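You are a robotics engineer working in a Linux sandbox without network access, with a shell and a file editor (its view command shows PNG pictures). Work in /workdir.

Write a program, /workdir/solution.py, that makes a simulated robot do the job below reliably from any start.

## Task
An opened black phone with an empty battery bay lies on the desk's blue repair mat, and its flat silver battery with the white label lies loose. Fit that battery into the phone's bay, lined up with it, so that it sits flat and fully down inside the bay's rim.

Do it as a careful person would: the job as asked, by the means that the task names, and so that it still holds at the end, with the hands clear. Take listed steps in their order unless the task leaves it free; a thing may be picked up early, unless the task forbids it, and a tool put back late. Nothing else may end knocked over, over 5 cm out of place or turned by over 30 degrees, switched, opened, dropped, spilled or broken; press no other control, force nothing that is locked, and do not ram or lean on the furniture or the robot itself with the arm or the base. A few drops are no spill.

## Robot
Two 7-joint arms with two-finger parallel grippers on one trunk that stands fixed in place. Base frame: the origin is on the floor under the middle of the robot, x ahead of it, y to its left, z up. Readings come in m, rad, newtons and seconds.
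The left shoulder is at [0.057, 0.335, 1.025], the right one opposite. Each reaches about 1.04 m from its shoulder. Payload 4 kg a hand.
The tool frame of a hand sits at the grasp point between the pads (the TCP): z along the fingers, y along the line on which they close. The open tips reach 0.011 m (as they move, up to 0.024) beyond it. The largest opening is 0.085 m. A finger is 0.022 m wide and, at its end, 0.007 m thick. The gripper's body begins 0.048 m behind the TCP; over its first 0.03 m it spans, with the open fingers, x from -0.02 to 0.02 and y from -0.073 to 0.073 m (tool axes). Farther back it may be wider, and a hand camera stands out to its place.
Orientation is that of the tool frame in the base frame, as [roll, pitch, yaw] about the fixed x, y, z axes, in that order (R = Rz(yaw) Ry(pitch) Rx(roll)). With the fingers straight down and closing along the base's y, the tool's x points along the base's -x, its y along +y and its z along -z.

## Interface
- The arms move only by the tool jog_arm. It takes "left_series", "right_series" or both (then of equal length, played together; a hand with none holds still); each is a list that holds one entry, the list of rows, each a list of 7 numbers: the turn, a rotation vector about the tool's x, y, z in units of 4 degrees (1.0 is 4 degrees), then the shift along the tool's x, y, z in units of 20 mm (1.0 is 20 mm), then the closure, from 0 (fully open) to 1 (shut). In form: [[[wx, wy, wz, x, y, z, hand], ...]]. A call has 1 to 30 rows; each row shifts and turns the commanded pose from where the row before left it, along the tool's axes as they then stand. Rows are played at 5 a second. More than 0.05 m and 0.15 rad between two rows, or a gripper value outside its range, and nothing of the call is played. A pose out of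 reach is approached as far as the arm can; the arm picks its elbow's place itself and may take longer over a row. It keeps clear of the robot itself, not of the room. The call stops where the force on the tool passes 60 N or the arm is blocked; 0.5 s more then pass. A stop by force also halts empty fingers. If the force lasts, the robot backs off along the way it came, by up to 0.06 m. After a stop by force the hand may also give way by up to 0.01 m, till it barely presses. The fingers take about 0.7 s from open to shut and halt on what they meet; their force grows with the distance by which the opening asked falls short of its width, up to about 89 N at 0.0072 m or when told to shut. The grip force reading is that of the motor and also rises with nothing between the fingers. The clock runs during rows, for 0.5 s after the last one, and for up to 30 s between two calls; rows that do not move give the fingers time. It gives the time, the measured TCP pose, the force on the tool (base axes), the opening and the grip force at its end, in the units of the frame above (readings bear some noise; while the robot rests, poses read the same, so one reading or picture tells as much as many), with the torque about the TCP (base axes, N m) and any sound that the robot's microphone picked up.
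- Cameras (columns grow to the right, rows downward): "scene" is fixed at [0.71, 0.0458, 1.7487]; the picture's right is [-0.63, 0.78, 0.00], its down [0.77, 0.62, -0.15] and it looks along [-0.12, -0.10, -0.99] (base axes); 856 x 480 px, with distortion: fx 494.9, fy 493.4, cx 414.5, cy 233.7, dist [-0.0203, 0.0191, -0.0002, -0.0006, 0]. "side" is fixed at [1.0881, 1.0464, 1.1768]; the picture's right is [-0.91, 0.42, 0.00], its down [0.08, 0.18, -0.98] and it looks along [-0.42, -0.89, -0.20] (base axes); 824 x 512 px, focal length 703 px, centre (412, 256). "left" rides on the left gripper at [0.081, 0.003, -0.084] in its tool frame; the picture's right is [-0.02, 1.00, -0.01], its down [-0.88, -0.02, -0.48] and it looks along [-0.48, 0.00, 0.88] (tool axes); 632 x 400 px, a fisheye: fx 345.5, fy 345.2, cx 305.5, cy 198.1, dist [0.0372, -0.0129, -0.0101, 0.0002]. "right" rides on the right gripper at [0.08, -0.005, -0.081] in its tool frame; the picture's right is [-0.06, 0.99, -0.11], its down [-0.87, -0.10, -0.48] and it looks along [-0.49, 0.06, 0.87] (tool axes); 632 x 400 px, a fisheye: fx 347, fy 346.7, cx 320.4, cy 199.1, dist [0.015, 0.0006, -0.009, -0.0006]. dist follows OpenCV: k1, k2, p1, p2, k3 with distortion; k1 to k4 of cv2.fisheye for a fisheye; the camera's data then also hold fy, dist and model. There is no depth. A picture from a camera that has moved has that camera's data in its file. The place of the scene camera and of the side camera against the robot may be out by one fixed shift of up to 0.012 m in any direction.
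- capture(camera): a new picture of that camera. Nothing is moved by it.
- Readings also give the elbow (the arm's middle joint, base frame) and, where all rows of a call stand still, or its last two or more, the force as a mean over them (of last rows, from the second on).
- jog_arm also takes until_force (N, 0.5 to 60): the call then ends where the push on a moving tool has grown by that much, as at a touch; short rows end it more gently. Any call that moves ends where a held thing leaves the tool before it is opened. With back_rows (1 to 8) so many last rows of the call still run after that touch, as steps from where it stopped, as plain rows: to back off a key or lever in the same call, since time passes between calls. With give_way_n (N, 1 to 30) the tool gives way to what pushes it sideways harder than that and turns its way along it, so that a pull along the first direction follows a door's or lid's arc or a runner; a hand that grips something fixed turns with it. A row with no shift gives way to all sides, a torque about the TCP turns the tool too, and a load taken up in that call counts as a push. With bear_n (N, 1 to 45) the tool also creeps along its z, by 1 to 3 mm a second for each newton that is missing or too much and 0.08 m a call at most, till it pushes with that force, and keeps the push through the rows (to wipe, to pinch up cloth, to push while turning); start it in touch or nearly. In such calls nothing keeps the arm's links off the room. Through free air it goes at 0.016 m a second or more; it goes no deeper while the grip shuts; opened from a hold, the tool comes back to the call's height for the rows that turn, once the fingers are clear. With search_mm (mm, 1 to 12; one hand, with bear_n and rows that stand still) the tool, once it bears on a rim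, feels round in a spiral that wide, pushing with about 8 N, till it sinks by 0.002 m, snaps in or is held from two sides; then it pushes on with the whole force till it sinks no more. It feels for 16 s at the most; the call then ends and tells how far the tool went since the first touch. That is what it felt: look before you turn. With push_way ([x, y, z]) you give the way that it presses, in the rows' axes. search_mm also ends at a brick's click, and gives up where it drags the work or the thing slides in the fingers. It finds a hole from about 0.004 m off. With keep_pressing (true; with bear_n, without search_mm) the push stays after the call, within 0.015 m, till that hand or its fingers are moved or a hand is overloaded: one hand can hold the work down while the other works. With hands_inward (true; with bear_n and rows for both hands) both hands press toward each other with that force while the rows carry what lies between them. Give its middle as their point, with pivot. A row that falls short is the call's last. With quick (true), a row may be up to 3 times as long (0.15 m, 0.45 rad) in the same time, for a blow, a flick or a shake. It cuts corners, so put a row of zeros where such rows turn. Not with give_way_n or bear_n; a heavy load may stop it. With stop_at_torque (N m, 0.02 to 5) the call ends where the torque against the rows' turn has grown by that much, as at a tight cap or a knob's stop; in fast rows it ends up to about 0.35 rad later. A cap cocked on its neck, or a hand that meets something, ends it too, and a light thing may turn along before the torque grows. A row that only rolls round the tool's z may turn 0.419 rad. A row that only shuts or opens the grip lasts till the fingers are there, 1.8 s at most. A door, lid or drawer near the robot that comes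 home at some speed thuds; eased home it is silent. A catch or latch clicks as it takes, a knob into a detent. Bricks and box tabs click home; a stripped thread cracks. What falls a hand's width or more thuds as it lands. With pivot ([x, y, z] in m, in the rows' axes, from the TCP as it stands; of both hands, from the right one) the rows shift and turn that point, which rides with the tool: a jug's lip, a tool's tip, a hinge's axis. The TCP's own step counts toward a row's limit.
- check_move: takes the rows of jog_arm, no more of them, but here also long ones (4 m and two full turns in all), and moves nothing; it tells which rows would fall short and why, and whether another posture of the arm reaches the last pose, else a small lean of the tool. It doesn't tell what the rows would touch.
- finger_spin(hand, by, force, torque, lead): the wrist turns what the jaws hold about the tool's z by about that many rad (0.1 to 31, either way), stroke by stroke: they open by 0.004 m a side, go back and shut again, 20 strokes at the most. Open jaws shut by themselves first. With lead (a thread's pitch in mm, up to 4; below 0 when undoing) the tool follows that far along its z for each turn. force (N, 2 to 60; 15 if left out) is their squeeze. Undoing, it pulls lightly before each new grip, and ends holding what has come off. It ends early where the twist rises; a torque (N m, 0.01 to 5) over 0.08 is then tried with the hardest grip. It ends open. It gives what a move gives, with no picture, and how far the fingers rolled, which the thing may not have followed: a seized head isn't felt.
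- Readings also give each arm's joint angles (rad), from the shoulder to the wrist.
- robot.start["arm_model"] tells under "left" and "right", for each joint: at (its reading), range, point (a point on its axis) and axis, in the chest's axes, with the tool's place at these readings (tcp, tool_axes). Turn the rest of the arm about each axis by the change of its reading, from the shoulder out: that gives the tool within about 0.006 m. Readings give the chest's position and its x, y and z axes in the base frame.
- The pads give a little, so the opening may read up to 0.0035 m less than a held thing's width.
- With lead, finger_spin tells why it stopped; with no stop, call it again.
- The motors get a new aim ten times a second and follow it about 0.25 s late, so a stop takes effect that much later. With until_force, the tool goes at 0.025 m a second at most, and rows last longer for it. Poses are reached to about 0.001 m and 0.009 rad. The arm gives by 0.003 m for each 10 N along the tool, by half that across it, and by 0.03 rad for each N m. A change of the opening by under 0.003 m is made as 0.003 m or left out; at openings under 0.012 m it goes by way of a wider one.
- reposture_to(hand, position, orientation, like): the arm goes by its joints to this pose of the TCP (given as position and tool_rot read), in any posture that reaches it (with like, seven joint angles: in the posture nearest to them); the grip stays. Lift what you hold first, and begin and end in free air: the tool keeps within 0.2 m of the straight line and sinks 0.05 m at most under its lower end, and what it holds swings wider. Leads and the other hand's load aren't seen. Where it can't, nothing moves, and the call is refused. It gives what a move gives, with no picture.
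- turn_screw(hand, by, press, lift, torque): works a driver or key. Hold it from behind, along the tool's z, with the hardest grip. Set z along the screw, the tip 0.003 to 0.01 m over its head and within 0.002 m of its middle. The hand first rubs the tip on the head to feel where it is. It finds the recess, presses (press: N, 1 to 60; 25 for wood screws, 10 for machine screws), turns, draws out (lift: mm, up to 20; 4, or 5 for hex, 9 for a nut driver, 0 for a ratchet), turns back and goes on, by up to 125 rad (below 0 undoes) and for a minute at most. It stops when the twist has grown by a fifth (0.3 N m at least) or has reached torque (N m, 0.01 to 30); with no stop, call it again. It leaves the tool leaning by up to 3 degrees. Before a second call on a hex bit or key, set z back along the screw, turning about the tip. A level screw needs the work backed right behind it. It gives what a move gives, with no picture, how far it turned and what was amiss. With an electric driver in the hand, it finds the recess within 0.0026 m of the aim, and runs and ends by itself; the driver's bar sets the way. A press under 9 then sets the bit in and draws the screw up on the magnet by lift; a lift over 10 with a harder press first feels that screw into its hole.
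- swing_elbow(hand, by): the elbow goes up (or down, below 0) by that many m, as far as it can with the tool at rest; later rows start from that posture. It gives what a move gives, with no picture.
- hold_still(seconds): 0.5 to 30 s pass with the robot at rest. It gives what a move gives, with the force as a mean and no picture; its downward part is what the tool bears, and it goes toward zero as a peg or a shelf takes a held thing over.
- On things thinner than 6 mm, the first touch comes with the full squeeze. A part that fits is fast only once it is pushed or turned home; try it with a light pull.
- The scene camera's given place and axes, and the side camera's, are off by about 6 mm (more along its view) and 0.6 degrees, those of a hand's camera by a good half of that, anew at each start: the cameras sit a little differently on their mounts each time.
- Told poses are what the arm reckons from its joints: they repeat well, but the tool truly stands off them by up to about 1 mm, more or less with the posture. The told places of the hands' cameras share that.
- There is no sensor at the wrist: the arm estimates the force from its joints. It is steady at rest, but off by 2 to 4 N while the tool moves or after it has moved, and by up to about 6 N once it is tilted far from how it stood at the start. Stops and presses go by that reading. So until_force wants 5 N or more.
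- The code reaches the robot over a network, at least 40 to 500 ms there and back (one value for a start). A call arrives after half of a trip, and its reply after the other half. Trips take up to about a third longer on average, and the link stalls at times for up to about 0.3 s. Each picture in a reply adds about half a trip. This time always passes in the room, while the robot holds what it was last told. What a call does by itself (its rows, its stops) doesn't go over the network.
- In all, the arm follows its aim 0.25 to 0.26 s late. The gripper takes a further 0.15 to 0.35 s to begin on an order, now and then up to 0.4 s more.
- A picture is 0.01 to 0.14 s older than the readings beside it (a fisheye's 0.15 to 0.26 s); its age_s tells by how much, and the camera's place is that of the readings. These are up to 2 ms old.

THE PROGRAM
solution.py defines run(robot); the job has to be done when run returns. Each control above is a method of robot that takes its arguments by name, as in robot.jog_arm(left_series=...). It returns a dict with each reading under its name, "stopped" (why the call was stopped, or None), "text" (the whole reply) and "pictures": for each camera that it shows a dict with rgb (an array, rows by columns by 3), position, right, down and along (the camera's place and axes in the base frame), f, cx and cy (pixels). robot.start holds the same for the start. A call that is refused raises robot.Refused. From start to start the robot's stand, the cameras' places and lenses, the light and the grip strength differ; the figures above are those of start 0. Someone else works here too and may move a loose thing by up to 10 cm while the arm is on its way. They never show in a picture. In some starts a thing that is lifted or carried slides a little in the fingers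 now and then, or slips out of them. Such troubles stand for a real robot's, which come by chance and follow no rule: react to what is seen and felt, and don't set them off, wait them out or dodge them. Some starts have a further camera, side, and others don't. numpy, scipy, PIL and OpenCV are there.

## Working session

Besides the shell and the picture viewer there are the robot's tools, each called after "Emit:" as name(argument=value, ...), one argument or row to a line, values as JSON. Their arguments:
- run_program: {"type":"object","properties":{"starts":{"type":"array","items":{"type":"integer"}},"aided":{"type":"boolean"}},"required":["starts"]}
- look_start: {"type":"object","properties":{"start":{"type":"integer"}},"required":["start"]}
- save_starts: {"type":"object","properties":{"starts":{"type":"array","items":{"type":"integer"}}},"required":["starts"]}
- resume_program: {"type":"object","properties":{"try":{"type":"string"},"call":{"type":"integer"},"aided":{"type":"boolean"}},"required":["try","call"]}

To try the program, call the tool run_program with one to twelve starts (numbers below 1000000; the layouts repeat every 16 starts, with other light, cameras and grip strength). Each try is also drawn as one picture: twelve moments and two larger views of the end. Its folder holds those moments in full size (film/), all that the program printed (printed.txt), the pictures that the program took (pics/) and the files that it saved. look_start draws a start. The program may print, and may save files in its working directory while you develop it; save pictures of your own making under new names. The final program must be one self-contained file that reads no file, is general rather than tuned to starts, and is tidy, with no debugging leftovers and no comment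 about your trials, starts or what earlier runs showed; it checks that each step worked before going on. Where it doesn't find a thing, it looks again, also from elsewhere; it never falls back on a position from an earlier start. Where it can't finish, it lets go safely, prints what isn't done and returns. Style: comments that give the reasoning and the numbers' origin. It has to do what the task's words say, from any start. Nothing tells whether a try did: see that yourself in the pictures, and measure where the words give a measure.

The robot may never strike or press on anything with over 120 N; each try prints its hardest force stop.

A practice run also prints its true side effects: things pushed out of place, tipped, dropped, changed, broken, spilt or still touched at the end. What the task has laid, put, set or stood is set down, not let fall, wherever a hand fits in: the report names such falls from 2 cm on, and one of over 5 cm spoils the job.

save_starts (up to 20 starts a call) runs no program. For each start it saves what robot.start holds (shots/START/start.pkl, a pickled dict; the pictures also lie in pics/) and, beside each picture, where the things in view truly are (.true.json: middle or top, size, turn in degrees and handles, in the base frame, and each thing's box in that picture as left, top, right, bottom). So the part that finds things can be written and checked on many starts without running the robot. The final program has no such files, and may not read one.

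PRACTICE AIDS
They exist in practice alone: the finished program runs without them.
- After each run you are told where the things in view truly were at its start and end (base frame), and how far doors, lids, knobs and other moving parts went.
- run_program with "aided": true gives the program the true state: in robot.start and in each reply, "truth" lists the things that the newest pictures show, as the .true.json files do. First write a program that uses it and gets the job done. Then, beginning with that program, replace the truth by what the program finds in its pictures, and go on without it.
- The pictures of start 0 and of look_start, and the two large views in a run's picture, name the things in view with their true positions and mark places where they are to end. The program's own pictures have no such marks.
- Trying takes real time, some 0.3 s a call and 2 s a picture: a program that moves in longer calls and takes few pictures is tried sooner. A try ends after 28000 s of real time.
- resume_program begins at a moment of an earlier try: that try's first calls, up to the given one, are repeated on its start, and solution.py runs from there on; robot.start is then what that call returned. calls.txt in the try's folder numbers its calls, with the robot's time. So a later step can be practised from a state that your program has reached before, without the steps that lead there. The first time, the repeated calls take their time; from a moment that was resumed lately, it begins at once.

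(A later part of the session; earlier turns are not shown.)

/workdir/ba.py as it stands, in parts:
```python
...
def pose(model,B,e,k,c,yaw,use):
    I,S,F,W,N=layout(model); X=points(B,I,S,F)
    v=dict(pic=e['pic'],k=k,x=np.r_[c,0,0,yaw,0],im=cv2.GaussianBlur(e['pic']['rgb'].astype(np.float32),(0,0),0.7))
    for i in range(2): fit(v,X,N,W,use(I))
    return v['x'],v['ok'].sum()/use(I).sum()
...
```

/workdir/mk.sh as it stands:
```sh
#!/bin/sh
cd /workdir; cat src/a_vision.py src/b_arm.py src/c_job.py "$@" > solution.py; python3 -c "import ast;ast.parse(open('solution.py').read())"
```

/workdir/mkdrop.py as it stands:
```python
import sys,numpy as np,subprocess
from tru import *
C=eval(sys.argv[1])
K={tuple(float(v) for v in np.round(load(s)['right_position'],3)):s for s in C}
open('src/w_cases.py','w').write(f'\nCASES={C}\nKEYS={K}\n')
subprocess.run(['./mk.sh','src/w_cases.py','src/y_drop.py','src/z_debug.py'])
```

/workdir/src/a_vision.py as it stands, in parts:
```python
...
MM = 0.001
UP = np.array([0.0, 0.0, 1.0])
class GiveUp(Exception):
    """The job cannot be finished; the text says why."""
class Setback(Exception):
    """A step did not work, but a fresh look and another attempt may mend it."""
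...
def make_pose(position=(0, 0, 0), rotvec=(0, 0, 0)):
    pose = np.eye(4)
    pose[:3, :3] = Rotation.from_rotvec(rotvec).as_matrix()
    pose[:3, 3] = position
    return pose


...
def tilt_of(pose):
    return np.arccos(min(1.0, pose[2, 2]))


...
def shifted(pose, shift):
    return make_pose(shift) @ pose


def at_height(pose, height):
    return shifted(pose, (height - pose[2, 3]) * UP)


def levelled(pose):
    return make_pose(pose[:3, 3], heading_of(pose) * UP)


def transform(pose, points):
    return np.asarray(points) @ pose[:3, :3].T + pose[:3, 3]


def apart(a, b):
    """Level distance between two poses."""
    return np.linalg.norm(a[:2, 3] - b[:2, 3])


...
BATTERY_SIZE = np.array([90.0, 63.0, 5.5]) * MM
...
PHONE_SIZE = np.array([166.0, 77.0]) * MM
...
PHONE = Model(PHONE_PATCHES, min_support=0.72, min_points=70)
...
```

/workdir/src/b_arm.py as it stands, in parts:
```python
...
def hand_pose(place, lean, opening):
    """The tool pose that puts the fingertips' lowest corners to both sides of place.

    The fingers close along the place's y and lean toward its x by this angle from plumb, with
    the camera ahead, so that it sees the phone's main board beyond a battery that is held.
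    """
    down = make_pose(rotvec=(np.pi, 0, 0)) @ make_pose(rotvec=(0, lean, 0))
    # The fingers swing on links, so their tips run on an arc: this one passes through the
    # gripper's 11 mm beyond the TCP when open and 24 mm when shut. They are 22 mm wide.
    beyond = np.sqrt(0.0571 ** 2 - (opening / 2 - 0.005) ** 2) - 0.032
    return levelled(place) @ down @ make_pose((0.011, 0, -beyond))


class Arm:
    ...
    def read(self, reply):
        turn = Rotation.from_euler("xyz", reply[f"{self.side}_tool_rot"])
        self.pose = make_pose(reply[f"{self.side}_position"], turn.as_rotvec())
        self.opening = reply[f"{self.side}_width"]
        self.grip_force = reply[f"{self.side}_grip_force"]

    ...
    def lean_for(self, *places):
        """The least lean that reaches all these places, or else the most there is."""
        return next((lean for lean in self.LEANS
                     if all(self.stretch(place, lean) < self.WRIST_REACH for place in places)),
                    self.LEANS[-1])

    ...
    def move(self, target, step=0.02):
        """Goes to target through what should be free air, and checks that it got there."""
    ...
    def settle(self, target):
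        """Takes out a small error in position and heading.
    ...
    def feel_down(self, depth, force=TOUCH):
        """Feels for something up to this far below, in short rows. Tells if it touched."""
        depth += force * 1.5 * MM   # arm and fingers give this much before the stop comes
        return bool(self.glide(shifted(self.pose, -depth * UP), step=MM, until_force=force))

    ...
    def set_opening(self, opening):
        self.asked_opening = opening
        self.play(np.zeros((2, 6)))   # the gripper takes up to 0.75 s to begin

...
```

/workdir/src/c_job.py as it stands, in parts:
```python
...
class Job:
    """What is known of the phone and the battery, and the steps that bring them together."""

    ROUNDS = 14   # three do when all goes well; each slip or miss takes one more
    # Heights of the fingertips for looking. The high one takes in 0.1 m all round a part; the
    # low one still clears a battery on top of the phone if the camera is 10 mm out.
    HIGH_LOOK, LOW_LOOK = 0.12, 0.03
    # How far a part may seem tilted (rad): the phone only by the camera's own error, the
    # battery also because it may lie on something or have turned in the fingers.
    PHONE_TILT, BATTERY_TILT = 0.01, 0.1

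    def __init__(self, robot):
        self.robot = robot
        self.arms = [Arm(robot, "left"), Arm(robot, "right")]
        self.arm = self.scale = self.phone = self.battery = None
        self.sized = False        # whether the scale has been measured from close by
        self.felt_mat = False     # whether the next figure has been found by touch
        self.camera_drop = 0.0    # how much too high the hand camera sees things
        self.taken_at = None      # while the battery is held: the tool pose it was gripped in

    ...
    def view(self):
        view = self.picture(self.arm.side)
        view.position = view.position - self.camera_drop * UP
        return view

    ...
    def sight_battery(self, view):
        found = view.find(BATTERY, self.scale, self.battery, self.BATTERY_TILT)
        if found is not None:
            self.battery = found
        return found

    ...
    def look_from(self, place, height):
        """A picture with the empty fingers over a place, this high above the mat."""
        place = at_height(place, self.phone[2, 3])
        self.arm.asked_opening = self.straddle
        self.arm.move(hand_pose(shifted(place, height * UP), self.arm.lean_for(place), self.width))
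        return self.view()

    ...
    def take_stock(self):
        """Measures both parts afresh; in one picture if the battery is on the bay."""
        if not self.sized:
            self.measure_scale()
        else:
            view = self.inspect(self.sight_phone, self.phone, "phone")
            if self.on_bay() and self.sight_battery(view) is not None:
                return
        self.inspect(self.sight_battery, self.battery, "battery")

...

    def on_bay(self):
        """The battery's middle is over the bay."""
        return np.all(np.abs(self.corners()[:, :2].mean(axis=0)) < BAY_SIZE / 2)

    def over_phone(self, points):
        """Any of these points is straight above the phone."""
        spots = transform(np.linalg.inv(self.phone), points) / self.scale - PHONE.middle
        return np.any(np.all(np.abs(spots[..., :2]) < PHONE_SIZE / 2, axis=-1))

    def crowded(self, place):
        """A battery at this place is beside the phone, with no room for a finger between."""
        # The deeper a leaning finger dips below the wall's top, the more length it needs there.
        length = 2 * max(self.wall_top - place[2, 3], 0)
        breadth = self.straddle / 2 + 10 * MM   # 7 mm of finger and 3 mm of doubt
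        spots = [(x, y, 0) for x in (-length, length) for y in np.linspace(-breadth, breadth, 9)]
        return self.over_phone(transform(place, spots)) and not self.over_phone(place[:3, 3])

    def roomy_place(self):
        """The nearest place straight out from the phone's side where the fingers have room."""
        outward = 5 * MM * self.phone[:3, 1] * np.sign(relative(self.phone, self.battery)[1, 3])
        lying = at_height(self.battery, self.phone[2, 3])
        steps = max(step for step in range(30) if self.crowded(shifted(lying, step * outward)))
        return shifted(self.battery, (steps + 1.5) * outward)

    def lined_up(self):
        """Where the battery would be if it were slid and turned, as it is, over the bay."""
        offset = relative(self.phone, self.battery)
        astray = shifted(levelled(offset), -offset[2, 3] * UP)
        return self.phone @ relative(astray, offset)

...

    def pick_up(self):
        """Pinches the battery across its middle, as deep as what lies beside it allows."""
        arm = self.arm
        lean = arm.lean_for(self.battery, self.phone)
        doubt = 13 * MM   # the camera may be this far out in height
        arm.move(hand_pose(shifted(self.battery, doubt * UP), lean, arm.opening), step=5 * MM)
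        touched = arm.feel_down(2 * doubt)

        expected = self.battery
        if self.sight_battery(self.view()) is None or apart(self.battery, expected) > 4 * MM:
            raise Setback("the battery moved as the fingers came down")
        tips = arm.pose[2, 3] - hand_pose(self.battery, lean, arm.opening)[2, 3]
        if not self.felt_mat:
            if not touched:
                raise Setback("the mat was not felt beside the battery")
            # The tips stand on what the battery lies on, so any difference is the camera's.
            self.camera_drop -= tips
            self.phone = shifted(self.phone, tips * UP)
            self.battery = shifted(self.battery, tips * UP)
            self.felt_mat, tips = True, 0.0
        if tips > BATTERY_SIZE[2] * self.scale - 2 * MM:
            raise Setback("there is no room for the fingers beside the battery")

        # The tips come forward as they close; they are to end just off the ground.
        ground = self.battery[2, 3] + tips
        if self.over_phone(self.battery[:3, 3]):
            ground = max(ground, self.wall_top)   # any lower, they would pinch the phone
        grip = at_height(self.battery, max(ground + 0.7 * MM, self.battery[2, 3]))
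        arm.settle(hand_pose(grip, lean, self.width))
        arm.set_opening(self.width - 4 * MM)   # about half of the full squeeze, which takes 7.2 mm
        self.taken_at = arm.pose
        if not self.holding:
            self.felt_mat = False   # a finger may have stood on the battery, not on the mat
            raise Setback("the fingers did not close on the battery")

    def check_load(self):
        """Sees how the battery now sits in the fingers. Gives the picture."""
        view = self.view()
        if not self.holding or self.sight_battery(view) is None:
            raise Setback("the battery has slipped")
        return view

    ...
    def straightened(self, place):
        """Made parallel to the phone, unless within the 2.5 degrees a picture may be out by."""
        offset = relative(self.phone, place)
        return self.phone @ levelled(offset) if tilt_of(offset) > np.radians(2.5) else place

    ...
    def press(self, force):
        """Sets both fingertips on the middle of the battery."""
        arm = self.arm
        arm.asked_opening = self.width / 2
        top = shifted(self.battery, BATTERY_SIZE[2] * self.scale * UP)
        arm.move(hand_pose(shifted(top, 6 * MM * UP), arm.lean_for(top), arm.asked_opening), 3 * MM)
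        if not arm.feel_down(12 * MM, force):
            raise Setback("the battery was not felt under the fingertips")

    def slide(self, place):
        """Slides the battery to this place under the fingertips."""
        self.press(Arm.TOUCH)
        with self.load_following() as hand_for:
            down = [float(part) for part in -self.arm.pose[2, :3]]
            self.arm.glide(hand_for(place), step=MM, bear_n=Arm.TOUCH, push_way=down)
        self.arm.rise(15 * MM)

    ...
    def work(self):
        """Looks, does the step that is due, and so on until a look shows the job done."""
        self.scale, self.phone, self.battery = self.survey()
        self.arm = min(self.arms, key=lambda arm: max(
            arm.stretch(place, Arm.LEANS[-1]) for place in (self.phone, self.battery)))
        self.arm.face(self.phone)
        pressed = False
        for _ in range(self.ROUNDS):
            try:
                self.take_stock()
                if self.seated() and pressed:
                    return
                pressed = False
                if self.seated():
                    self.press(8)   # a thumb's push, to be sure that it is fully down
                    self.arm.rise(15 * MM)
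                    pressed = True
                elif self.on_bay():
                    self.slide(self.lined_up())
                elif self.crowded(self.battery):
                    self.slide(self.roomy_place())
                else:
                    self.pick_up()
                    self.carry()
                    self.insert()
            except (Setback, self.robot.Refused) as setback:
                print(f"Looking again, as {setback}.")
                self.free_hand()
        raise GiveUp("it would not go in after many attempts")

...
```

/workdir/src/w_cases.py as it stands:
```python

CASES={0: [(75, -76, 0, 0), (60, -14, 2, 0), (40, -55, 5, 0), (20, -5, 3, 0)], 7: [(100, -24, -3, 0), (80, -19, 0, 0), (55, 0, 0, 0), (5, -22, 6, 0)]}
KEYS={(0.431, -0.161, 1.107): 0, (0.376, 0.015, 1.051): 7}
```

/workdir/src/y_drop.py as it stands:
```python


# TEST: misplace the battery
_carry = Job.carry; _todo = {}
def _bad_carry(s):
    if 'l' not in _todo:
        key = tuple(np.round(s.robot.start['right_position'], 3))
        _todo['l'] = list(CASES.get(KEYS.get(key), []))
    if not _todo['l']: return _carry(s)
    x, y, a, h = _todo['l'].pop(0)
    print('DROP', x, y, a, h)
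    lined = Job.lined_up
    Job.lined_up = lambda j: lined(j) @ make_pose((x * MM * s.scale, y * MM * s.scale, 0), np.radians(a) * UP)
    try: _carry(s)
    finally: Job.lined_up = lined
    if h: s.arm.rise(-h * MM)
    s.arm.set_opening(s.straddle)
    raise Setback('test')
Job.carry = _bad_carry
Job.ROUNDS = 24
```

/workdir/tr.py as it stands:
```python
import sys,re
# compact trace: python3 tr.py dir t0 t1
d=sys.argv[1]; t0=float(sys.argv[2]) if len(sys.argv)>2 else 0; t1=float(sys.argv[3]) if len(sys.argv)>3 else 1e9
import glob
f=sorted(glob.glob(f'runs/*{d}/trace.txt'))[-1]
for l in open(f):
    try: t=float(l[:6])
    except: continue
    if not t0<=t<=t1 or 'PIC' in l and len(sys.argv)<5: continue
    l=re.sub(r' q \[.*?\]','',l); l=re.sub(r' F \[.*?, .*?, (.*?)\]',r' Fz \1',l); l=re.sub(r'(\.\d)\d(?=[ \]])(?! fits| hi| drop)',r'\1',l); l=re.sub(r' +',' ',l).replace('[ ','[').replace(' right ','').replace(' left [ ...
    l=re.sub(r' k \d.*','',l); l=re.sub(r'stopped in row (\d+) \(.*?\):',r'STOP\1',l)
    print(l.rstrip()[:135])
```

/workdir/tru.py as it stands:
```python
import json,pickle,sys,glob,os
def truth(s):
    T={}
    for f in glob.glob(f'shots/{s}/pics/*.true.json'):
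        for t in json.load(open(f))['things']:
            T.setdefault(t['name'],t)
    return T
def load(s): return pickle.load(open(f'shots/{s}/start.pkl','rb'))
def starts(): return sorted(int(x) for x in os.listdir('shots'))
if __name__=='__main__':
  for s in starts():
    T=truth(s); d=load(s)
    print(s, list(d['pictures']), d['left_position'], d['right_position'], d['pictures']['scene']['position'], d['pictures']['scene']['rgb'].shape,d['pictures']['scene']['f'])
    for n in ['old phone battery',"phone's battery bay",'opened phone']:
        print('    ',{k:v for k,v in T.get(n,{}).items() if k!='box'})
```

View /workdir/runs/016_start0/film.png

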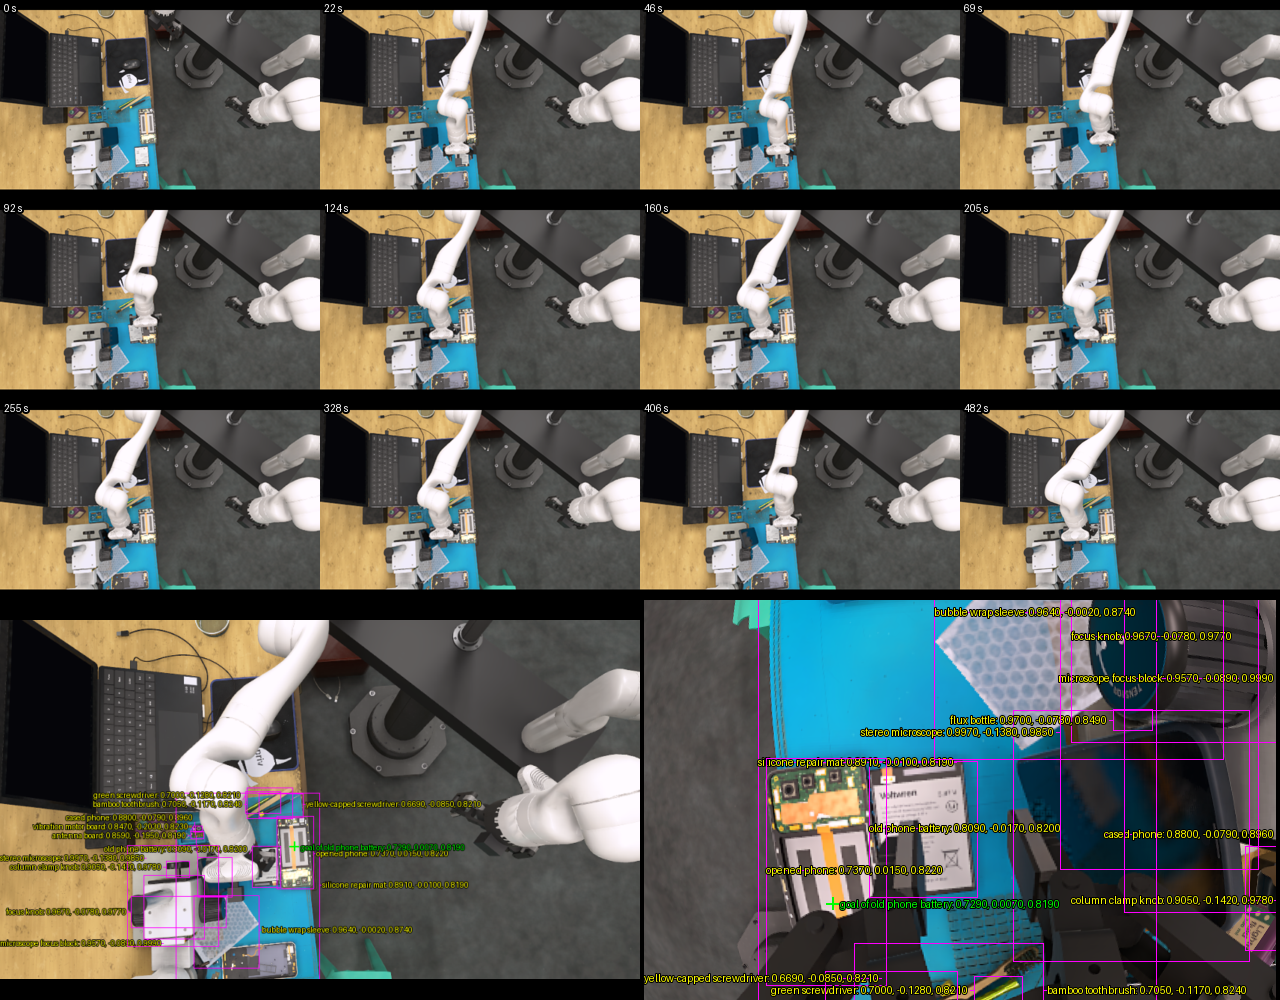

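```bash
cd /workdir && python3 tr.py start7 48 135 | grep -v "phone \[" | cut -c1-110; for d in runs/01[0126]_start*; do echo -n "$(basename $d): "; grep -o " g [0-9.]*" $d/trace.txt | awk '$2>4{printf "%s ",$2}' | cut -c1-40; echo; done | grep -v '^$'
```

```text
 48.4 #25[581. 575.6 865.5 -179.7 -25.2 81.5] w 81.5 g 0.2 Fz -1.1
 53.4 #26[581.3 576.1 844.2 -179.9 -25.2 81.5] w 81.5 g 0.0 Fz 0.2 STOP22 the force on the tool changed by as 
 53.4 battery [580.1 571.4 835.4 0.1 8.7 81.4 ] sup 1.00 fits 2 in hand [-8.0 -0.4 5.8 -179.9 -34. 0.2]
 55.7 #28[580.6 574.2 856.2 -179.9 -25.2 81.5] w 81.5 g 0.1 Fz -2.3
 57.8 #29[580.6 574.2 856.3 -179.9 -25.2 81.5] w 65.9 g 36.5 Fz -2.1
 57.8 > carry
 59.3 #30[579.5 571.4 864.5 179.5 -33.9 81.7 ] w 65.9 g 36.6 Fz -3.8
 59.3 battery [576.9 572.1 843.8 0.5 -0.9 80.8] sup 1.00 fits 2 in hand [-11.2 -2.8 17.3 -179.3 -33.0 0.6]
 61.1 #32[578.8 550.3 866. 179.9 -33.9 83.4] w 65.9 g 36.8 Fz -4.0
 63.0 #33[578.7 550.4 866.1 179.3 -33.9 83.7] w 82.1 g 0.0 Fz -3.2
 63.0 !! carry Setback('test')
 63.0 > free_hand
 63.0 > let_go
 64.5 #34[578.7 550.4 866.1 179.3 -33.9 83.7] w 82.1 g 0.0 Fz -3.2
 66.0 #35[578.6 550.1 880.8 179.3 -33.9 83.7] w 82.1 g 0.1 Fz -3.3
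 66.0 > take_stock
 68.1 #36[547.1 474. 879. -179.9 -25.2 82.9] w 82.1 g 0.1 Fz -1.9
 68.1 battery None sup 0.75 fits 26 in hand None
 70.8 #38[576.3 553. 878.6 -179.9 -25.2 82.9] w 82.1 g 0.0 Fz -2.5
 70.8 battery [577.5 553.0 837.7 3.3 2.2 83.0] sup 1.00 fits 2 in hand [-17.1 1.2 37.0 -176.7 -27.4 -0.1]
 70.8 > pick_up
 72.8 #40[578.3 557.7 866.7 -179.7 -24.6 82.7] w 82.1 g 0.0 Fz -0.8
 77.2 #41[578.5 557.8 849.5 -179.6 -24.6 82.7] w 82.1 g 0.7 Fz 1.2 STOP18 the force on the tool changed by as 
 77.2 battery [577.5 552.8 837.5 3.7 2.2 83.0] sup 1.00 fits 2 in hand [-9.5 -0.3 8.8 -176.5 -26.9 -0.1]
 79.2 #43[576.8 555.2 860.8 -179.9 -24.6 82.9] w 82.1 g 0.1 Fz -2.8
 80.5 #44[577.6 555. 859.7 -179.7 -24.6 82.7] w 82.1 g 0.0 Fz -2.1
 82.1 #45[578.3 555.2 859.9 -179.9 -24.6 82.9] w 61.3 g 0.7 Fz -0.8 STOP4 the held thing left the tool; the co
 82.1 !! pick_up Setback('the fingers did not close on the battery')
 82.1 > free_hand
 82.1 > let_go
 84.4 #46[578.3 555.2 860. -179.9 -24.6 82.9] w 82.1 g 0.0 Fz -1.7
 85.9 #47[578.4 555.1 874.8 179.9 -24.6 82.9] w 82.1 g 0.2 Fz -2.1
 85.9 > take_stock
 88.0 #48[546.9 473.6 879.4 -179.9 -24.6 82.9] w 82.1 g 0.1 Fz 0.1
 88.0 battery None sup 0.75 fits 26 in hand None
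 90.8 #50[577.7 555.2 879.4 179.9 -25.2 82.9] w 82.1 g 0.0 Fz -0.8
 90.8 battery [582.5 552.9 837.5 3.3 2.3 81.6] sup 1.00 fits 2 in hand [-19.2 5.0 37.1 -177.1 -27.5 1.3]
 90.8 > pick_up
 92.8 #52[582.8 558. 866.4 -179.9 -25.2 81.7 ] w 82.1 g 0.1 Fz -1.7
 97.1 #53[583. 557.8 849.9 -179.9 -25.2 81.5] w 82.1 g 0.7 Fz -0.6 STOP18 the force on the tool changed by as 
 97.1 battery [582.6 552.9 837.3 3.6 2.3 81.7 ] sup 1.00 fits 2 in hand [-9.7 0.3 9.3 -176.3 -27.5 -0.0]
 98.9 #55[583.3 556. 856.6 179.9 -25.2 81.7 ] w 82.1 g 0.1 Fz -1.7
 100.2 #56[582.6 555. 857.8 179.9 -25.2 81.7 ] w 82.1 g 0.1 Fz -1.6
 102.1 #57[582.6 555. 858.1 179.9 -25.2 81.7 ] w 65.9 g 27.9 Fz -1.4
 102.1 > carry
 103.6 #58[581.3 554.3 865. 176.1 -27.2 83.3] w 65.9 g 28.9 Fz -2.6
 103.6 battery [579.1 553.2 842.1 4.5 -0.2 82.9 ] sup 1.00 fits 2 in hand [-11.6 -3.3 19.5 -171.3 -27. -1.4]
 105.6 #60[553.9 529. 864.5 170.5 -26.8 86. ] w 62.1 g 0.1 Fz -2.5 STOP6 the held thing left the tool; the com
 105.6 !! carry Setback('the arm STOP6 the held thing left the tool; the commanded pose is now the measured on
 105.6 > free_hand
 105.6 > let_go
 107.3 #61[553.8 529. 864.4 170.6 -26.8 86. ] w 82.1 g 0.0 Fz -2.5
 108.9 #62[553.5 528.7 879.9 170.6 -26.8 86. ] w 82.1 g 0.1 Fz -2.6
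 108.9 > take_stock
 110.6 #63[546.9 473.9 875.8 179.9 -25.3 82.9] w 82.1 g 0.1 Fz -1.8
 110.6 battery [558.9 530.1 834.8 -0.6 0.1 83.5] sup 1.00 fits 18 in hand [34.2 4.9 61.5 179.7 -25.4 -0.7]
 112.7 #65[559.2 532.2 875.9 179.9 -24.8 83.3] w 82.1 g 0.0 Fz -0.6
 112.7 battery [558.8 530.2 834.8 -0.6 -0.1 83.5] sup 1.00 fits 2 in hand [-19. -0.1 36.4 179.5 -24.6 -0.2]
 112.7 > pick_up
 114.7 #67[559.4 535.4 863.4 -179.9 -24.9 83.3] w 82.1 g 0.0 Fz -0.4
 119.6 #68[559.6 535.5 843.8 179.9 -24.8 83.3] w 82.1 g 0.4 Fz 1.1 STOP21 the force on the tool changed by as 
 119.6 battery None sup 0.83 fits 27 in hand None
 119.6 !! pick_up Setback('the battery moved as the fingers came down')
 119.6 > free_hand
 119.6 > let_go
 121.9 #70[559.9 535.4 858. 179.9 -24.9 83.3] w 82.1 g 0.0 Fz -1.6
 121.9 > take_stock
 123.8 #71[546.8 473.3 876.3 -179.9 -24.9 83.3] w 82.1 g 0.1 Fz -0.6
 123.8 battery [560.3 529.7 834.9 -0.7 0.1 82.9] sup 1.00 fits 2 in hand [34.8 7.0 61.8 179. -25.0 0.4]
 126.0 #73[561. 532. 876. 179.9 -24.8 82.9] w 82.1 g 0.0 Fz -1.4
 126.0 battery [559.9 530.1 834.6 -0.5 -0.1 82.9] sup 1.00 fits 2 in hand [-19.1 -0.8 36.7 179.5 -24.6 -0.0]
 126.0 > pick_up
 128.0 #75[560.6 535.2 863.9 179.9 -25.3 82.9] w 82.1 g 0.0 Fz -0.9
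 133.0 #76[560.9 535.2 843.6 179.2 -25.3 83.0] w 82.1 g 0.1 Fz -0.4 STOP21 the force on the tool changed by as
 133.0 battery None sup 0.82 fits 27 in hand None
 133.0 !! pick_up Setback('the battery moved as the fingers came down')
 133.0 > free_hand
 133.0 > let_go
010_start200: 23.5 23.1 23.2 30.5 30.0 30.1 30.3 30.4 
010_start201: 
010_start202: 18.5 18.8 19.2 19.0 19.0 18.8 
010_start203: 29.4 29.7 29.9 29.8 29.2 29.6 29.7 29.5 
010_start204: 5.0 18.4 18.1 18.1 18.6 18.5 18.4 19.2 1
010_start205: 34.6 34.1 34.4 34.3 34.2 34.4 33.9 34.3 
010_start206: 43.1 42.7 42.7 42.7 42.7 42.5 42.1 42.8 
010_start207: 44.7 43.7 43.9 44.5 44.0 44.7 44.4 43.8 
010_start209: 21.6 21.5 21.4 21.4 21.8 21.0 21.5 21.3 
010_start210: 29.3 29.6 29.9 29.9 29.0 29.8 29.5 30.1 
011_start200: 40.0 39.8 39.8 40.2 40.3 39.8 39.6 
011_start201: 20.4 19.7 20.6 19.9 20.3 
011_start202: 22.5 21.7 21.9 21.3 22.0 21.3 
011_start210: 34.6 34.0 35.2 34.2 35.0 34.4 35.2 
012_start304: 34.7 33.8 33.3 34.1 33.9 34.1 
012_start305: 33.0 32.6 32.6 32.9 
012_start306: 62.4 62.3 62.1 61.8 61.5 
012_start307: 
012_start308: 71.0 70.5 70.9 70.7 70.3 
012_start311: 60.5 60.1 60.5 60.4 60.5 60.6 61.1 
016_start0: 41.7 41.8 41.7 41.8 42.4 42.9 42.8 
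016_start307: 32.8 32.9 28.2 28.4 
016_start7: 35.1 34.9 35.0 36.5 36.6 36.8 27.9 28.9 
```

```bash
cd /workdir && python3 - <<'E'
p='src/c_job.py'; s=open(p).read()
a=s.index('    def on_bay(self):'); b=s.index('    def lined_up(self):')
s=s[:a]+'''    def over_phone(self, points, margin=0.0):
        """Which of these points are straight above the phone."""
        spots = transform(np.linalg.inv(self.phone), points) / self.scale - PHONE.middle
        return np.all(np.abs(spots[..., :2]) < PHONE_SIZE / 2 + margin, axis=-1)

    def on_phone(self):
        """Of two fingertips set on the battery's middle, at least one bears on the phone."""
        return self.over_phone(self.battery[:3, 3], margin=(0, BATTERY_SIZE[1] / 5))

    def grip_spot(self):
        """The spot on the battery, nearest its middle, where the phone leaves the fingers room."""
        # Leaning fingertips sweep a wedge, whose flatter side rises by 1 in 2. Across, it takes
        # in 7 mm of finger and 3 mm of doubt.
        wedge = [(x, y, abs(x) / 2) for x in np.linspace(-20, 20, 11) * MM
                 for y in np.linspace(-1, 1, 11) * (self.straddle / 2 + 10 * MM)]
        roll = make_pose(rotvec=(np.arcsin(self.straightened(self.battery)[2, 1]), 0, 0))
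        for share in sorted(np.linspace(-0.4, 0.4, 17), key=abs):
            along = make_pose((share * BATTERY_SIZE[0] * self.scale, 0, 0))
            spot = levelled(self.battery @ along) @ self.roll()
            points = transform(spot, wedge)
            if not np.any(self.over_phone(points) & (points[:, 2] < self.wall_top - 2 * MM)):
                return spot
        raise GiveUp("it lies too close beside the phone for a finger to get between them")

    def roll(self):
        roll = np.arcsin(self.battery[2, 1])
        return make_pose(rotvec=(roll * (abs(roll) > self.TILT_DOUBT), 0, 0))

'''.replace("        roll = make_pose(rotvec=(np.arcsin(self.straightened(self.battery)[2, 1]), 0, 0))\n","")+s[b:]
a=s.index('    def pick_up(self):'); b=s.index('    def check_load(self):')
s=s[:a]+'''    def pick_up(self):
        """Pinches the battery by its long sides, as deep as the ground beside it allows."""
        arm = self.arm
        spot = self.grip_spot()
        lean = arm.lean_for(spot, self.phone)
        doubt = 13 * MM   # the camera may be this far out in height
        arm.move(hand_pose(shifted(spot, doubt * UP), lean, arm.opening), step=5 * MM)
        touched = arm.feel_down(2 * doubt)

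        expected = self.battery
        if self.sight_battery(self.view()) is None or apart(self.battery, expected) > 4 * MM:
            raise Setback("the battery moved as the fingers came down")
        tips = arm.pose[2, 3] - hand_pose(self.grip_spot(), lean, arm.opening)[2, 3]
        if not self.felt_mat:
            if not touched:
                raise Setback("the mat was not felt beside the battery")
            # The tips stand on what the battery lies on, so any difference is the camera's.
            self.camera_drop -= tips
            self.phone = shifted(self.phone, tips * UP)
            self.battery = shifted(self.battery, tips * UP)
            tips = 0.0
        if tips > BATTERY_SIZE[2] * self.scale - 2 * MM:
            raise Setback("there is no room for the fingers beside the battery")

        # The tips come forward as they close; they are to end just off the ground.
        spot = shifted(self.grip_spot(), max(tips + 0.7 * MM, 0) * UP)
        arm.settle(hand_pose(spot, lean, self.width))
        arm.set_opening(self.width - 3 * MM)   # some 25 N; the full squeeze comes at 7.2 mm
        self.taken_at = arm.pose
        if not self.holding:
            raise Setback("the fingers did not close on the battery")
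        self.felt_mat = True   # only a grip that holds shows that the tips stood on the mat

'''+s[b:]
s=s.replace("tilt_of(offset) > np.radians(2.5)","tilt_of(offset) > self.TILT_DOUBT")
s=s.replace("    PHONE_TILT, BATTERY_TILT = 0.01, 0.1\n","    PHONE_TILT, BATTERY_TILT = 0.01, 0.1\n    TILT_DOUBT = np.radians(2.5)\n")
s=s.replace("self.on_bay()","self.on_phone()")
s=s.replace('''                elif self.crowded(self.battery):
                    self.slide(self.roomy_place())
''','')
s=s.replace("        place = at_height(place, self.phone[2, 3])\n","        place = levelled(at_height(place, self.phone[2, 3]))\n")
s=s.replace("top = shifted(self.battery, BATTERY_SIZE[2] * self.scale * UP)","top = shifted(levelled(self.battery), BATTERY_SIZE[2] * self.scale * UP)")
open(p,'w').write(s)
p='src/b_arm.py'; s=open(p).read()
s=s.replace("return levelled(place) @ down @","return place @ down @")
open(p,'w').write(s)
E
sed -i 's/Job.ROUNDS = 24/Job.ROUNDS = 10/' src/y_drop.py
python3 mkdrop.py "{1:[(75,-76,0,0),(80,-19,0,0)], 2:[(100,-24,-3,0),(50,-58,0,0),(55,0,0,0)], 11:[(95,-74,0,0),(30,-46,5,0)], 4:[(92,-45,10,0),(20,-5,12,0)]}"
```

```text
(no output)
```

Emit:
run_program(
  starts=[1,2,11,4],
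)

```text
start 1: the program ran to its end; ended at 114 s after 59 calls; force stops 0; side effects: none; picture: runs/017_start1/film.png
truly, at the start (base frame, m): old phone battery middle [0.841, 0.081, 0.823], turned -134.0 degrees; phone's battery bay top [0.706, -0.005, 0.823], turned -134.0 degrees; computer mouse middle [0.538, -0.265, 0.837], turned -130.0 degrees; mouse wheel middle [0.558, -0.282, 0.84], turned to -0.0 degrees (shut 0.0, open 360.0); curved paper cutting middle [0.56, -0.172, 0.82], its own corners [[0.545, -0.161, 0.82], [0.541, -0.163, 0.82], [0.57, -0.191, 0.82], [0.579, -0.178, 0.82]], 100% lying open; mouse pad middle [0.538, -0.297, 0.818], turned -134.0 degrees; plastic pry sheet middle [0.603, -0.214, 0.82], its own corners [[0.606, -0.18, 0.82], [0.569, -0.214, 0.82], [0.62, -0.258, 0.82], [0.647, -0.217, 0.82]], 100% lying open; pointed paper cutting middle [0.593, -0.281, 0.82], its own corners [[0.583, -0.269, 0.82], [0.573, -0.28, 0.82], [0.607, -0.289, 0.82], [0.608, -0.287, 0.82]], 100% lying open; long paper cutting middle [0.65, -0.221, 0.819], its own corners [[0.647, -0.18, 0.817], [0.631, -0.258, 0.82], [0.643, -0.255, 0.82], [0.666, -0.196, 0.817]], 100% lying open; yellow-capped screwdriver middle [0.647, -0.099, 0.825], turned 158.0 degrees; green screwdriver middle [0.681, -0.142, 0.825], turned 161.0 degrees; bamboo toothbrush middle [0.685, -0.131, 0.827], turned -16.0 degrees; mouse cord middle [0.567, -0.442, 0.825]
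truly, at the end (base frame, m): old phone battery middle [0.707, -0.003, 0.826], turned -134.0 degrees; phone's battery bay top [0.706, -0.005, 0.823], turned -134.0 degrees; opened phone middle [0.714, 0.004, 0.826], turned -134.0 degrees; yellow-capped screwdriver middle [0.647, -0.099, 0.825], turned 158.0 degrees; cased phone middle [0.858, -0.088, 0.9], turned -132.0 degrees; bamboo toothbrush middle [0.685, -0.131, 0.827], turned -16.0 degrees; green screwdriver middle [0.681, -0.142, 0.825], turned 161.0 degrees; silicone repair mat middle [0.87, -0.017, 0.823], turned -133.0 degrees; column clamp knob middle [0.888, -0.151, 0.987], turned to 0.0 degrees (shut 0.0, open 90.0); bubble wrap sleeve middle [0.945, -0.008, 0.878], its own corners [[0.9, 0.054, 0.822], [0.878, -0.045, 0.822], [0.987, -0.069, 0.936], [1.009, 0.03, 0.937]], 76% lying open; front camera module middle [0.783, -0.201, 0.822], turned -84.0 degrees; microscope focus block middle [0.94, -0.096, 1.009], slid to -0.0008 (shut -0.089, open 0.105); focus knob middle [0.95, -0.085, 0.986], turned to -4.9 degrees (shut -108.0, open 360.0); long paper cutting middle [0.65, -0.221, 0.819], its own corners [[0.647, -0.18, 0.817], [0.631, -0.258, 0.82], [0.643, -0.255, 0.82], [0.666, -0.196, 0.817]], 100% lying open; curved paper cutting middle [0.56, -0.172, 0.82], its own corners [[0.545, -0.161, 0.82], [0.541, -0.163, 0.82], [0.57, -0.191, 0.82], [0.579, -0.178, 0.82]], 100% lying open; SIM card middle [0.789, -0.217, 0.82], turned -112.0 degrees
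truly, parts that move: mouse wheel turns from 0 (shut) to 360 (open) degrees: -0 at the start, -0 to -0 on the way, -0 at the end; column clamp knob turns from 0 (shut) to 90 (open) degrees: 0 at the start, 0 to 0 on the way, 0 at the end; microscope focus block slides from -89 (shut) to 105 (open) mm: -0.1 at the start, -0.8 to -0.1 on the way, -0.8 at the end; focus knob turns from -108 (shut) to 360 (open) degrees: -3 at the start, -4.9 to -3 on the way, -4.9 at the end; left desk drawer slides from 0 (shut) to 326 (open) mm: 0 at the start, 0 to 0 on the way, 0 at the end
DROP 75 -76 0 0
Looking again, as test.
DROP 80 -19 0 0
Looking again, as test.
The battery sits flat and fully down in the phone's bay.
rel [ 1.95  0.56  2.57 -0.02 -0.4   0.03] k 1.044 drop -0.8 ['pick_up', 'pick_up', 'slide', 'slide']

start 2: the program ran to its end; ended at 138 s after 80 calls; force stops 0; side effects: none; picture: runs/017_start2/film.png
truly, at the start (base frame, m): old phone battery middle [0.812, 0.017, 0.839], turned -137.0 degrees; phone's battery bay top [0.671, -0.064, 0.839], turned -137.0 degrees; curved paper cutting middle [0.513, -0.228, 0.836], its own corners [[0.499, -0.215, 0.836], [0.494, -0.217, 0.836], [0.523, -0.247, 0.836], [0.533, -0.235, 0.836]], 100% lying open; computer mouse middle [0.487, -0.322, 0.853], turned -133.0 degrees; plastic pry sheet middle [0.555, -0.273, 0.836], its own corners [[0.56, -0.238, 0.836], [0.521, -0.271, 0.836], [0.57, -0.318, 0.836], [0.6, -0.278, 0.836]], 100% lying open; mouse wheel middle [0.506, -0.34, 0.856], turned to 0.0 degrees (shut 0.0, open 360.0); yellow-capped screwdriver middle [0.606, -0.157, 0.841], turned 155.0 degrees; mouse pad middle [0.485, -0.354, 0.834], turned -137.0 degrees; pointed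 paper cutting middle [0.542, -0.34, 0.836], its own corners [[0.532, -0.328, 0.836], [0.522, -0.338, 0.836], [0.556, -0.349, 0.836], [0.557, -0.348, 0.836]], 100% lying open; long paper cutting middle [0.603, -0.282, 0.835], its own corners [[0.602, -0.24, 0.832], [0.582, -0.318, 0.836], [0.594, -0.317, 0.836], [0.62, -0.257, 0.833]], 100% lying open; bamboo toothbrush middle [0.643, -0.191, 0.843], turned -18.0 degrees; green screwdriver middle [0.638, -0.203, 0.84], turned 159.0 degrees; opened phone middle [0.679, -0.056, 0.841], turned -137.0 degrees; front camera module middle [0.739, -0.268, 0.838], turned -87.0 degrees; SIM card middle [0.745, -0.285, 0.836], turned -115.0 degrees; side key strip middle [0.744, -0.294, 0.837], turned 171.0 degrees
truly, at the end (base frame, m): old phone battery middle [0.671, -0.062, 0.841], turned -137.0 degrees; phone's battery bay top [0.67, -0.063, 0.839], turned -137.0 degrees; opened phone middle [0.679, -0.055, 0.841], turned -137.0 degrees; yellow-capped screwdriver middle [0.606, -0.157, 0.841], turned 155.0 degrees; cased phone middle [0.821, -0.156, 0.917], turned -135.0 degrees; bamboo toothbrush middle [0.643, -0.191, 0.843], turned -18.0 degrees; green screwdriver middle [0.638, -0.203, 0.84], turned 159.0 degrees; silicone repair mat middle [0.837, -0.085, 0.838], turned -135.0 degrees; column clamp knob middle [0.85, -0.222, 1.007], turned to 0.0 degrees (shut 0.0, open 90.0); bubble wrap sleeve middle [0.914, -0.078, 0.895], its own corners [[0.871, -0.013, 0.838], [0.844, -0.113, 0.838], [0.955, -0.143, 0.954], [0.981, -0.043, 0.955]], 76% lying open; front camera module middle [0.739, -0.268, 0.838], turned -87.0 degrees; microscope focus block middle [0.904, -0.168, 1.029], slid to -0.0009 (shut -0.091, open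 0.108); focus knob middle [0.916, -0.157, 1.005], turned to -4.4 degrees (shut -108.0, open 360.0); long paper cutting middle [0.603, -0.282, 0.835], its own corners [[0.602, -0.24, 0.832], [0.582, -0.318, 0.836], [0.594, -0.317, 0.836], [0.62, -0.257, 0.833]], 100% lying open; curved paper cutting middle [0.513, -0.228, 0.836], its own corners [[0.499, -0.215, 0.836], [0.494, -0.217, 0.836], [0.523, -0.247, 0.836], [0.533, -0.235, 0.836]], 100% lying open; SIM card middle [0.745, -0.285, 0.836], turned -115.0 degrees
truly, parts that move: mouse wheel turns from 0 (shut) to 360 (open) degrees: 0 at the start, 0 to 0 on the way, 0 at the end; column clamp knob turns from 0 (shut) to 90 (open) degrees: 0 at the start, 0 to 0 on the way, 0 at the end; microscope focus block slides from -91 (shut) to 108 (open) mm: -0.1 at the start, -0.9 to -0.1 on the way, -0.9 at the end; focus knob turns from -108 (shut) to 360 (open) degrees: -3.4 at the start, -4.4 to -3.4 on the way, -4.4 at the end; left desk drawer slides from 0 (shut) to 333 (open) mm: 0 at the start, 0 to 0 on the way, 0 at the end; right screw box lid turns from 0 (shut) to 110 (open) degrees: -0 at the start, -0 to -0 on the way, -0 at the end
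DROP 100 -24 -3 0
Looking again, as test.
DROP 50 -58 0 0
Looking again, as the arm stopped in row 8 (right hand): the held thing left the tool; the commanded pose is now the measured one.
DROP 55 0 0 0
Looking again, as the arm stopped in row 6 (right hand): the held thing left the tool; the commanded pose is now the measured one.
The battery sits flat and fully down in the phone's bay.
rel [ 1.68  0.36  2.67 -0.67 -0.03  0.42] k 1.066 drop -3.8 ['pick_up', 'pick_up', 'pick_up', 'slide', 'slide', 'slide']

start 11: the program ran to its end; ended at 99 s after 59 calls; force stops 0; side effects: none; picture: runs/017_start11/film.png
truly, at the start (base frame, m): old phone battery middle [0.593, 0.59, 0.727], turned -96.0 degrees; phone's battery bay top [0.547, 0.457, 0.727], turned -96.0 degrees; opened phone middle [0.548, 0.467, 0.73], turned -96.0 degrees; computer mouse middle [0.573, 0.185, 0.739], turned -92.0 degrees; mouse wheel middle [0.596, 0.184, 0.742], turned to -0.0 degrees (shut 0.0, open 360.0); mouse pad middle [0.59, 0.163, 0.723], turned -96.0 degrees; yellow-capped screwdriver middle [0.558, 0.359, 0.729], turned -163.0 degrees; cased phone middle [0.697, 0.482, 0.795], turned -94.0 degrees; curved paper cutting middle [0.537, 0.261, 0.725], its own corners [[0.521, 0.261, 0.725], [0.519, 0.257, 0.725], [0.555, 0.254, 0.725], [0.554, 0.268, 0.725]], 100% lying open; microscope focus block middle [0.758, 0.521, 0.892], slid to -0.0001 (shut -0.079, open 0.093); column clamp knob middle [0.753, 0.455, 0.873], turned to 0.0 degrees (shut 0.0, open 90.0); pointed paper cutting middle [0.62, 0.204, 0.725], its own corners [[0.606, 0.207, 0.725], [0.606, 0.194, 0.725], [0.634, 0.207, 0.725], [0.633, 0.208, 0.725]], 100% lying open; silicone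 repair mat middle [0.667, 0.538, 0.727], turned -94.0 degrees; bamboo toothbrush middle [0.601, 0.358, 0.731], turned 23.0 degrees; focus knob middle [0.759, 0.535, 0.872], turned to -3.5 degrees (shut -108.0, open 360.0); alcohol bottle cap middle [0.659, 0.769, 0.88], turned -6.0 degrees
truly, at the end (base frame, m): old phone battery middle [0.546, 0.457, 0.73], turned -96.0 degrees; phone's battery bay top [0.547, 0.457, 0.727], turned -96.0 degrees; opened phone middle [0.548, 0.467, 0.73], turned -96.0 degrees; cased phone middle [0.697, 0.482, 0.795], turned -94.0 degrees; yellow-capped screwdriver middle [0.558, 0.359, 0.729], turned -163.0 degrees; bamboo toothbrush middle [0.601, 0.358, 0.731], turned 23.0 degrees; green screwdriver middle [0.604, 0.348, 0.728], turned -160.0 degrees; silicone repair mat middle [0.667, 0.538, 0.727], turned -94.0 degrees; column clamp knob middle [0.753, 0.455, 0.872], turned to 0.0 degrees (shut 0.0, open 90.0); microscope focus block middle [0.758, 0.521, 0.891], slid to -0.0007 (shut -0.079, open 0.093); focus knob middle [0.759, 0.535, 0.871], turned to -21.9 degrees (shut -108.0, open 360.0); bubble wrap sleeve middle [0.713, 0.585, 0.776], its own corners [[0.649, 0.603, 0.726], [0.687, 0.523, 0.726], [0.776, 0.566, 0.827], [0.737, 0.646, 0.827]], 77% lying open; front camera module middle [0.707, 0.363, 0.727], turned -46.0 degrees; long paper cutting middle [0.626, 0.277, 0.724], its own corners [[0.602, 0.303, 0.722], [0.633, 0.241, 0.725], [0.64, 0.249, 0.725], [0.624, 0.303, 0.722]], 100% lying open; flux bottle cap middle [0.761, 0.536, 0.775], turned -96.0 degrees; curved paper cutting middle [0.537, 0.261, 0.725], its own corners [[0.521, 0.261, 0.725], [0.519, 0.257, 0.725], [0.555, 0.254, 0.725], [0.554, 0.268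, 0.725]], 100% lying open
truly, parts that move: mouse wheel turns from 0 (shut) to 360 (open) degrees: -0 at the start, -0 to -0 on the way, -0 at the end; microscope focus block slides from -79 (shut) to 93 (open) mm: -0.1 at the start, -0.7 to -0.1 on the way, -0.7 at the end; column clamp knob turns from 0 (shut) to 90 (open) degrees: 0 at the start, 0 to 0 on the way, 0 at the end; focus knob turns from -108 (shut) to 360 (open) degrees: -3.5 at the start, -21.9 to -3.5 on the way, -21.9 at the end; left desk drawer slides from 0 (shut) to 287 (open) mm: 0 at the start, 0 to 0 on the way, 0 at the end
DROP 95 -74 0 0
Looking again, as test.
DROP 30 -46 5 0
Looking again, as test.
The battery sits flat and fully down in the phone's bay.
rel [ 0.4   0.51  2.42 -0.11 -0.06 -0.3 ] k 0.917 drop 6.7 ['pick_up', 'pick_up', 'slide', 'slide']

start 4: the program ran to its end; ended at 96 s after 46 calls; force stops 0; side effects: none; picture: runs/017_start4/film.png
truly, at the start (base frame, m): old phone battery middle [0.83, 0.014, 0.737], turned -134.0 degrees; phone's battery bay top [0.712, -0.063, 0.737], turned -134.0 degrees; computer mouse middle [0.566, -0.294, 0.749], turned -130.0 degrees; mouse wheel middle [0.583, -0.309, 0.752], turned to 0.0 degrees (shut 0.0, open 360.0); curved paper cutting middle [0.584, -0.212, 0.734], its own corners [[0.571, -0.202, 0.734], [0.567, -0.204, 0.734], [0.594, -0.228, 0.734], [0.601, -0.217, 0.734]], 100% lying open; mouse pad middle [0.566, -0.322, 0.733], turned -134.0 degrees; plastic pry sheet middle [0.622, -0.249, 0.734], its own corners [[0.625, -0.219, 0.734], [0.592, -0.249, 0.734], [0.638, -0.287, 0.734], [0.661, -0.251, 0.734]], 100% lying open; pointed paper cutting middle [0.614, -0.307, 0.734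], its own corners [[0.605, -0.297, 0.734], [0.597, -0.307, 0.734], [0.627, -0.314, 0.734], [0.627, -0.313, 0.734]], 100% lying open; long paper cutting middle [0.664, -0.254, 0.733], its own corners [[0.661, -0.218, 0.731], [0.648, -0.287, 0.734], [0.658, -0.285, 0.734], [0.678, -0.232, 0.732]], 100% lying open; opened phone middle [0.719, -0.056, 0.739], turned -134.0 degrees; yellow-capped screwdriver middle [0.661, -0.147, 0.739], turned 159.0 degrees; green screwdriver middle [0.691, -0.184, 0.738], turned 162.0 degrees; bamboo toothbrush middle [0.694, -0.174, 0.741], turned -15.0 degrees; mouse cord middle [0.596, -0.449, 0.739]; laptop's AltGr key middle [0.718, -0.467, 0.8], slid to -0.0 (shut 0.0, open 0.001); laptop's Menu key middle [0.704, -0.481, 0.8], slid to -0.0 (shut 0.0, open 0.001)
truly, at the end (base frame, m): old phone battery middle [0.712, -0.061, 0.739], turned -134.0 degrees; phone's battery bay top [0.711, -0.063, 0.737], turned -134.0 degrees; opened phone middle [0.718, -0.056, 0.739], turned -134.0 degrees; yellow-capped screwdriver middle [0.661, -0.147, 0.739], turned 159.0 degrees; cased phone middle [0.846, -0.135, 0.805], turned -132.0 degrees; bamboo toothbrush middle [0.694, -0.174, 0.741], turned -15.0 degrees; green screwdriver middle [0.691, -0.184, 0.738], turned 162.0 degrees; silicone repair mat middle [0.857, -0.073, 0.737], turned -132.0 degrees; column clamp knob middle [0.874, -0.191, 0.882], turned to 0.0 degrees (shut 0.0, open 90.0); microscope focus block middle [0.918, -0.142, 0.901], slid to -0.0007 (shut -0.079, open 0.093); focus knob middle [0.928, -0.132, 0.881], turned to -23.8 degrees (shut -108.0, open 360.0); bubble wrap sleeve middle [0.922, -0.064, 0.786], its own corners [[0.883, -0.01, 0.736], [0.864,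 -0.097, 0.736], [0.961, -0.118, 0.836], [0.979, -0.03, 0.837]], 77% lying open; front camera module middle [0.781, -0.236, 0.736], turned -84.0 degrees; long paper cutting middle [0.664, -0.254, 0.733], its own corners [[0.661, -0.218, 0.731], [0.648, -0.287, 0.734], [0.658, -0.285, 0.734], [0.678, -0.232, 0.732]], 100% lying open; curved paper cutting middle [0.584, -0.212, 0.734], its own corners [[0.571, -0.202, 0.734], [0.567, -0.204, 0.734], [0.594, -0.228, 0.734], [0.601, -0.217, 0.734]], 100% lying open; SIM card middle [0.787, -0.25, 0.735], turned -112.0 degrees
truly, parts that move: mouse wheel turns from 0 (shut) to 360 (open) degrees: 0 at the start, 0 to 0 on the way, 0 at the end; laptop's AltGr key slides from 0 (shut) to 1 (open) mm: -0 at the start, -0 to -0 on the way, -0 at the end; laptop's Menu key slides from 0 (shut) to 1 (open) mm: -0 at the start, -0 to -0 on the way, -0 at the end; column clamp knob turns from 0 (shut) to 90 (open) degrees: 0 at the start, 0 to 0 on the way, 0 at the end; microscope focus block slides from -79 (shut) to 93 (open) mm: -0.1 at the start, -0.7 to -0.1 on the way, -0.7 at the end; focus knob turns from -108 (shut) to 360 (open) degrees: -3.5 at the start, -23.8 to -3.5 on the way, -23.8 at the end; left desk drawer slides from 0 (shut) to 288 (open) mm: 0 at the start, 0 to 0 on the way, 0 at the end
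DROP 92 -45 10 0
Looking again, as test.
The battery sits flat and fully down in the phone's bay.
rel [1.55 1.09 2.6  0.05 0.09 0.03] k 0.925 drop -0.3 ['pick_up', 'slide', 'slide', 'slide']
```

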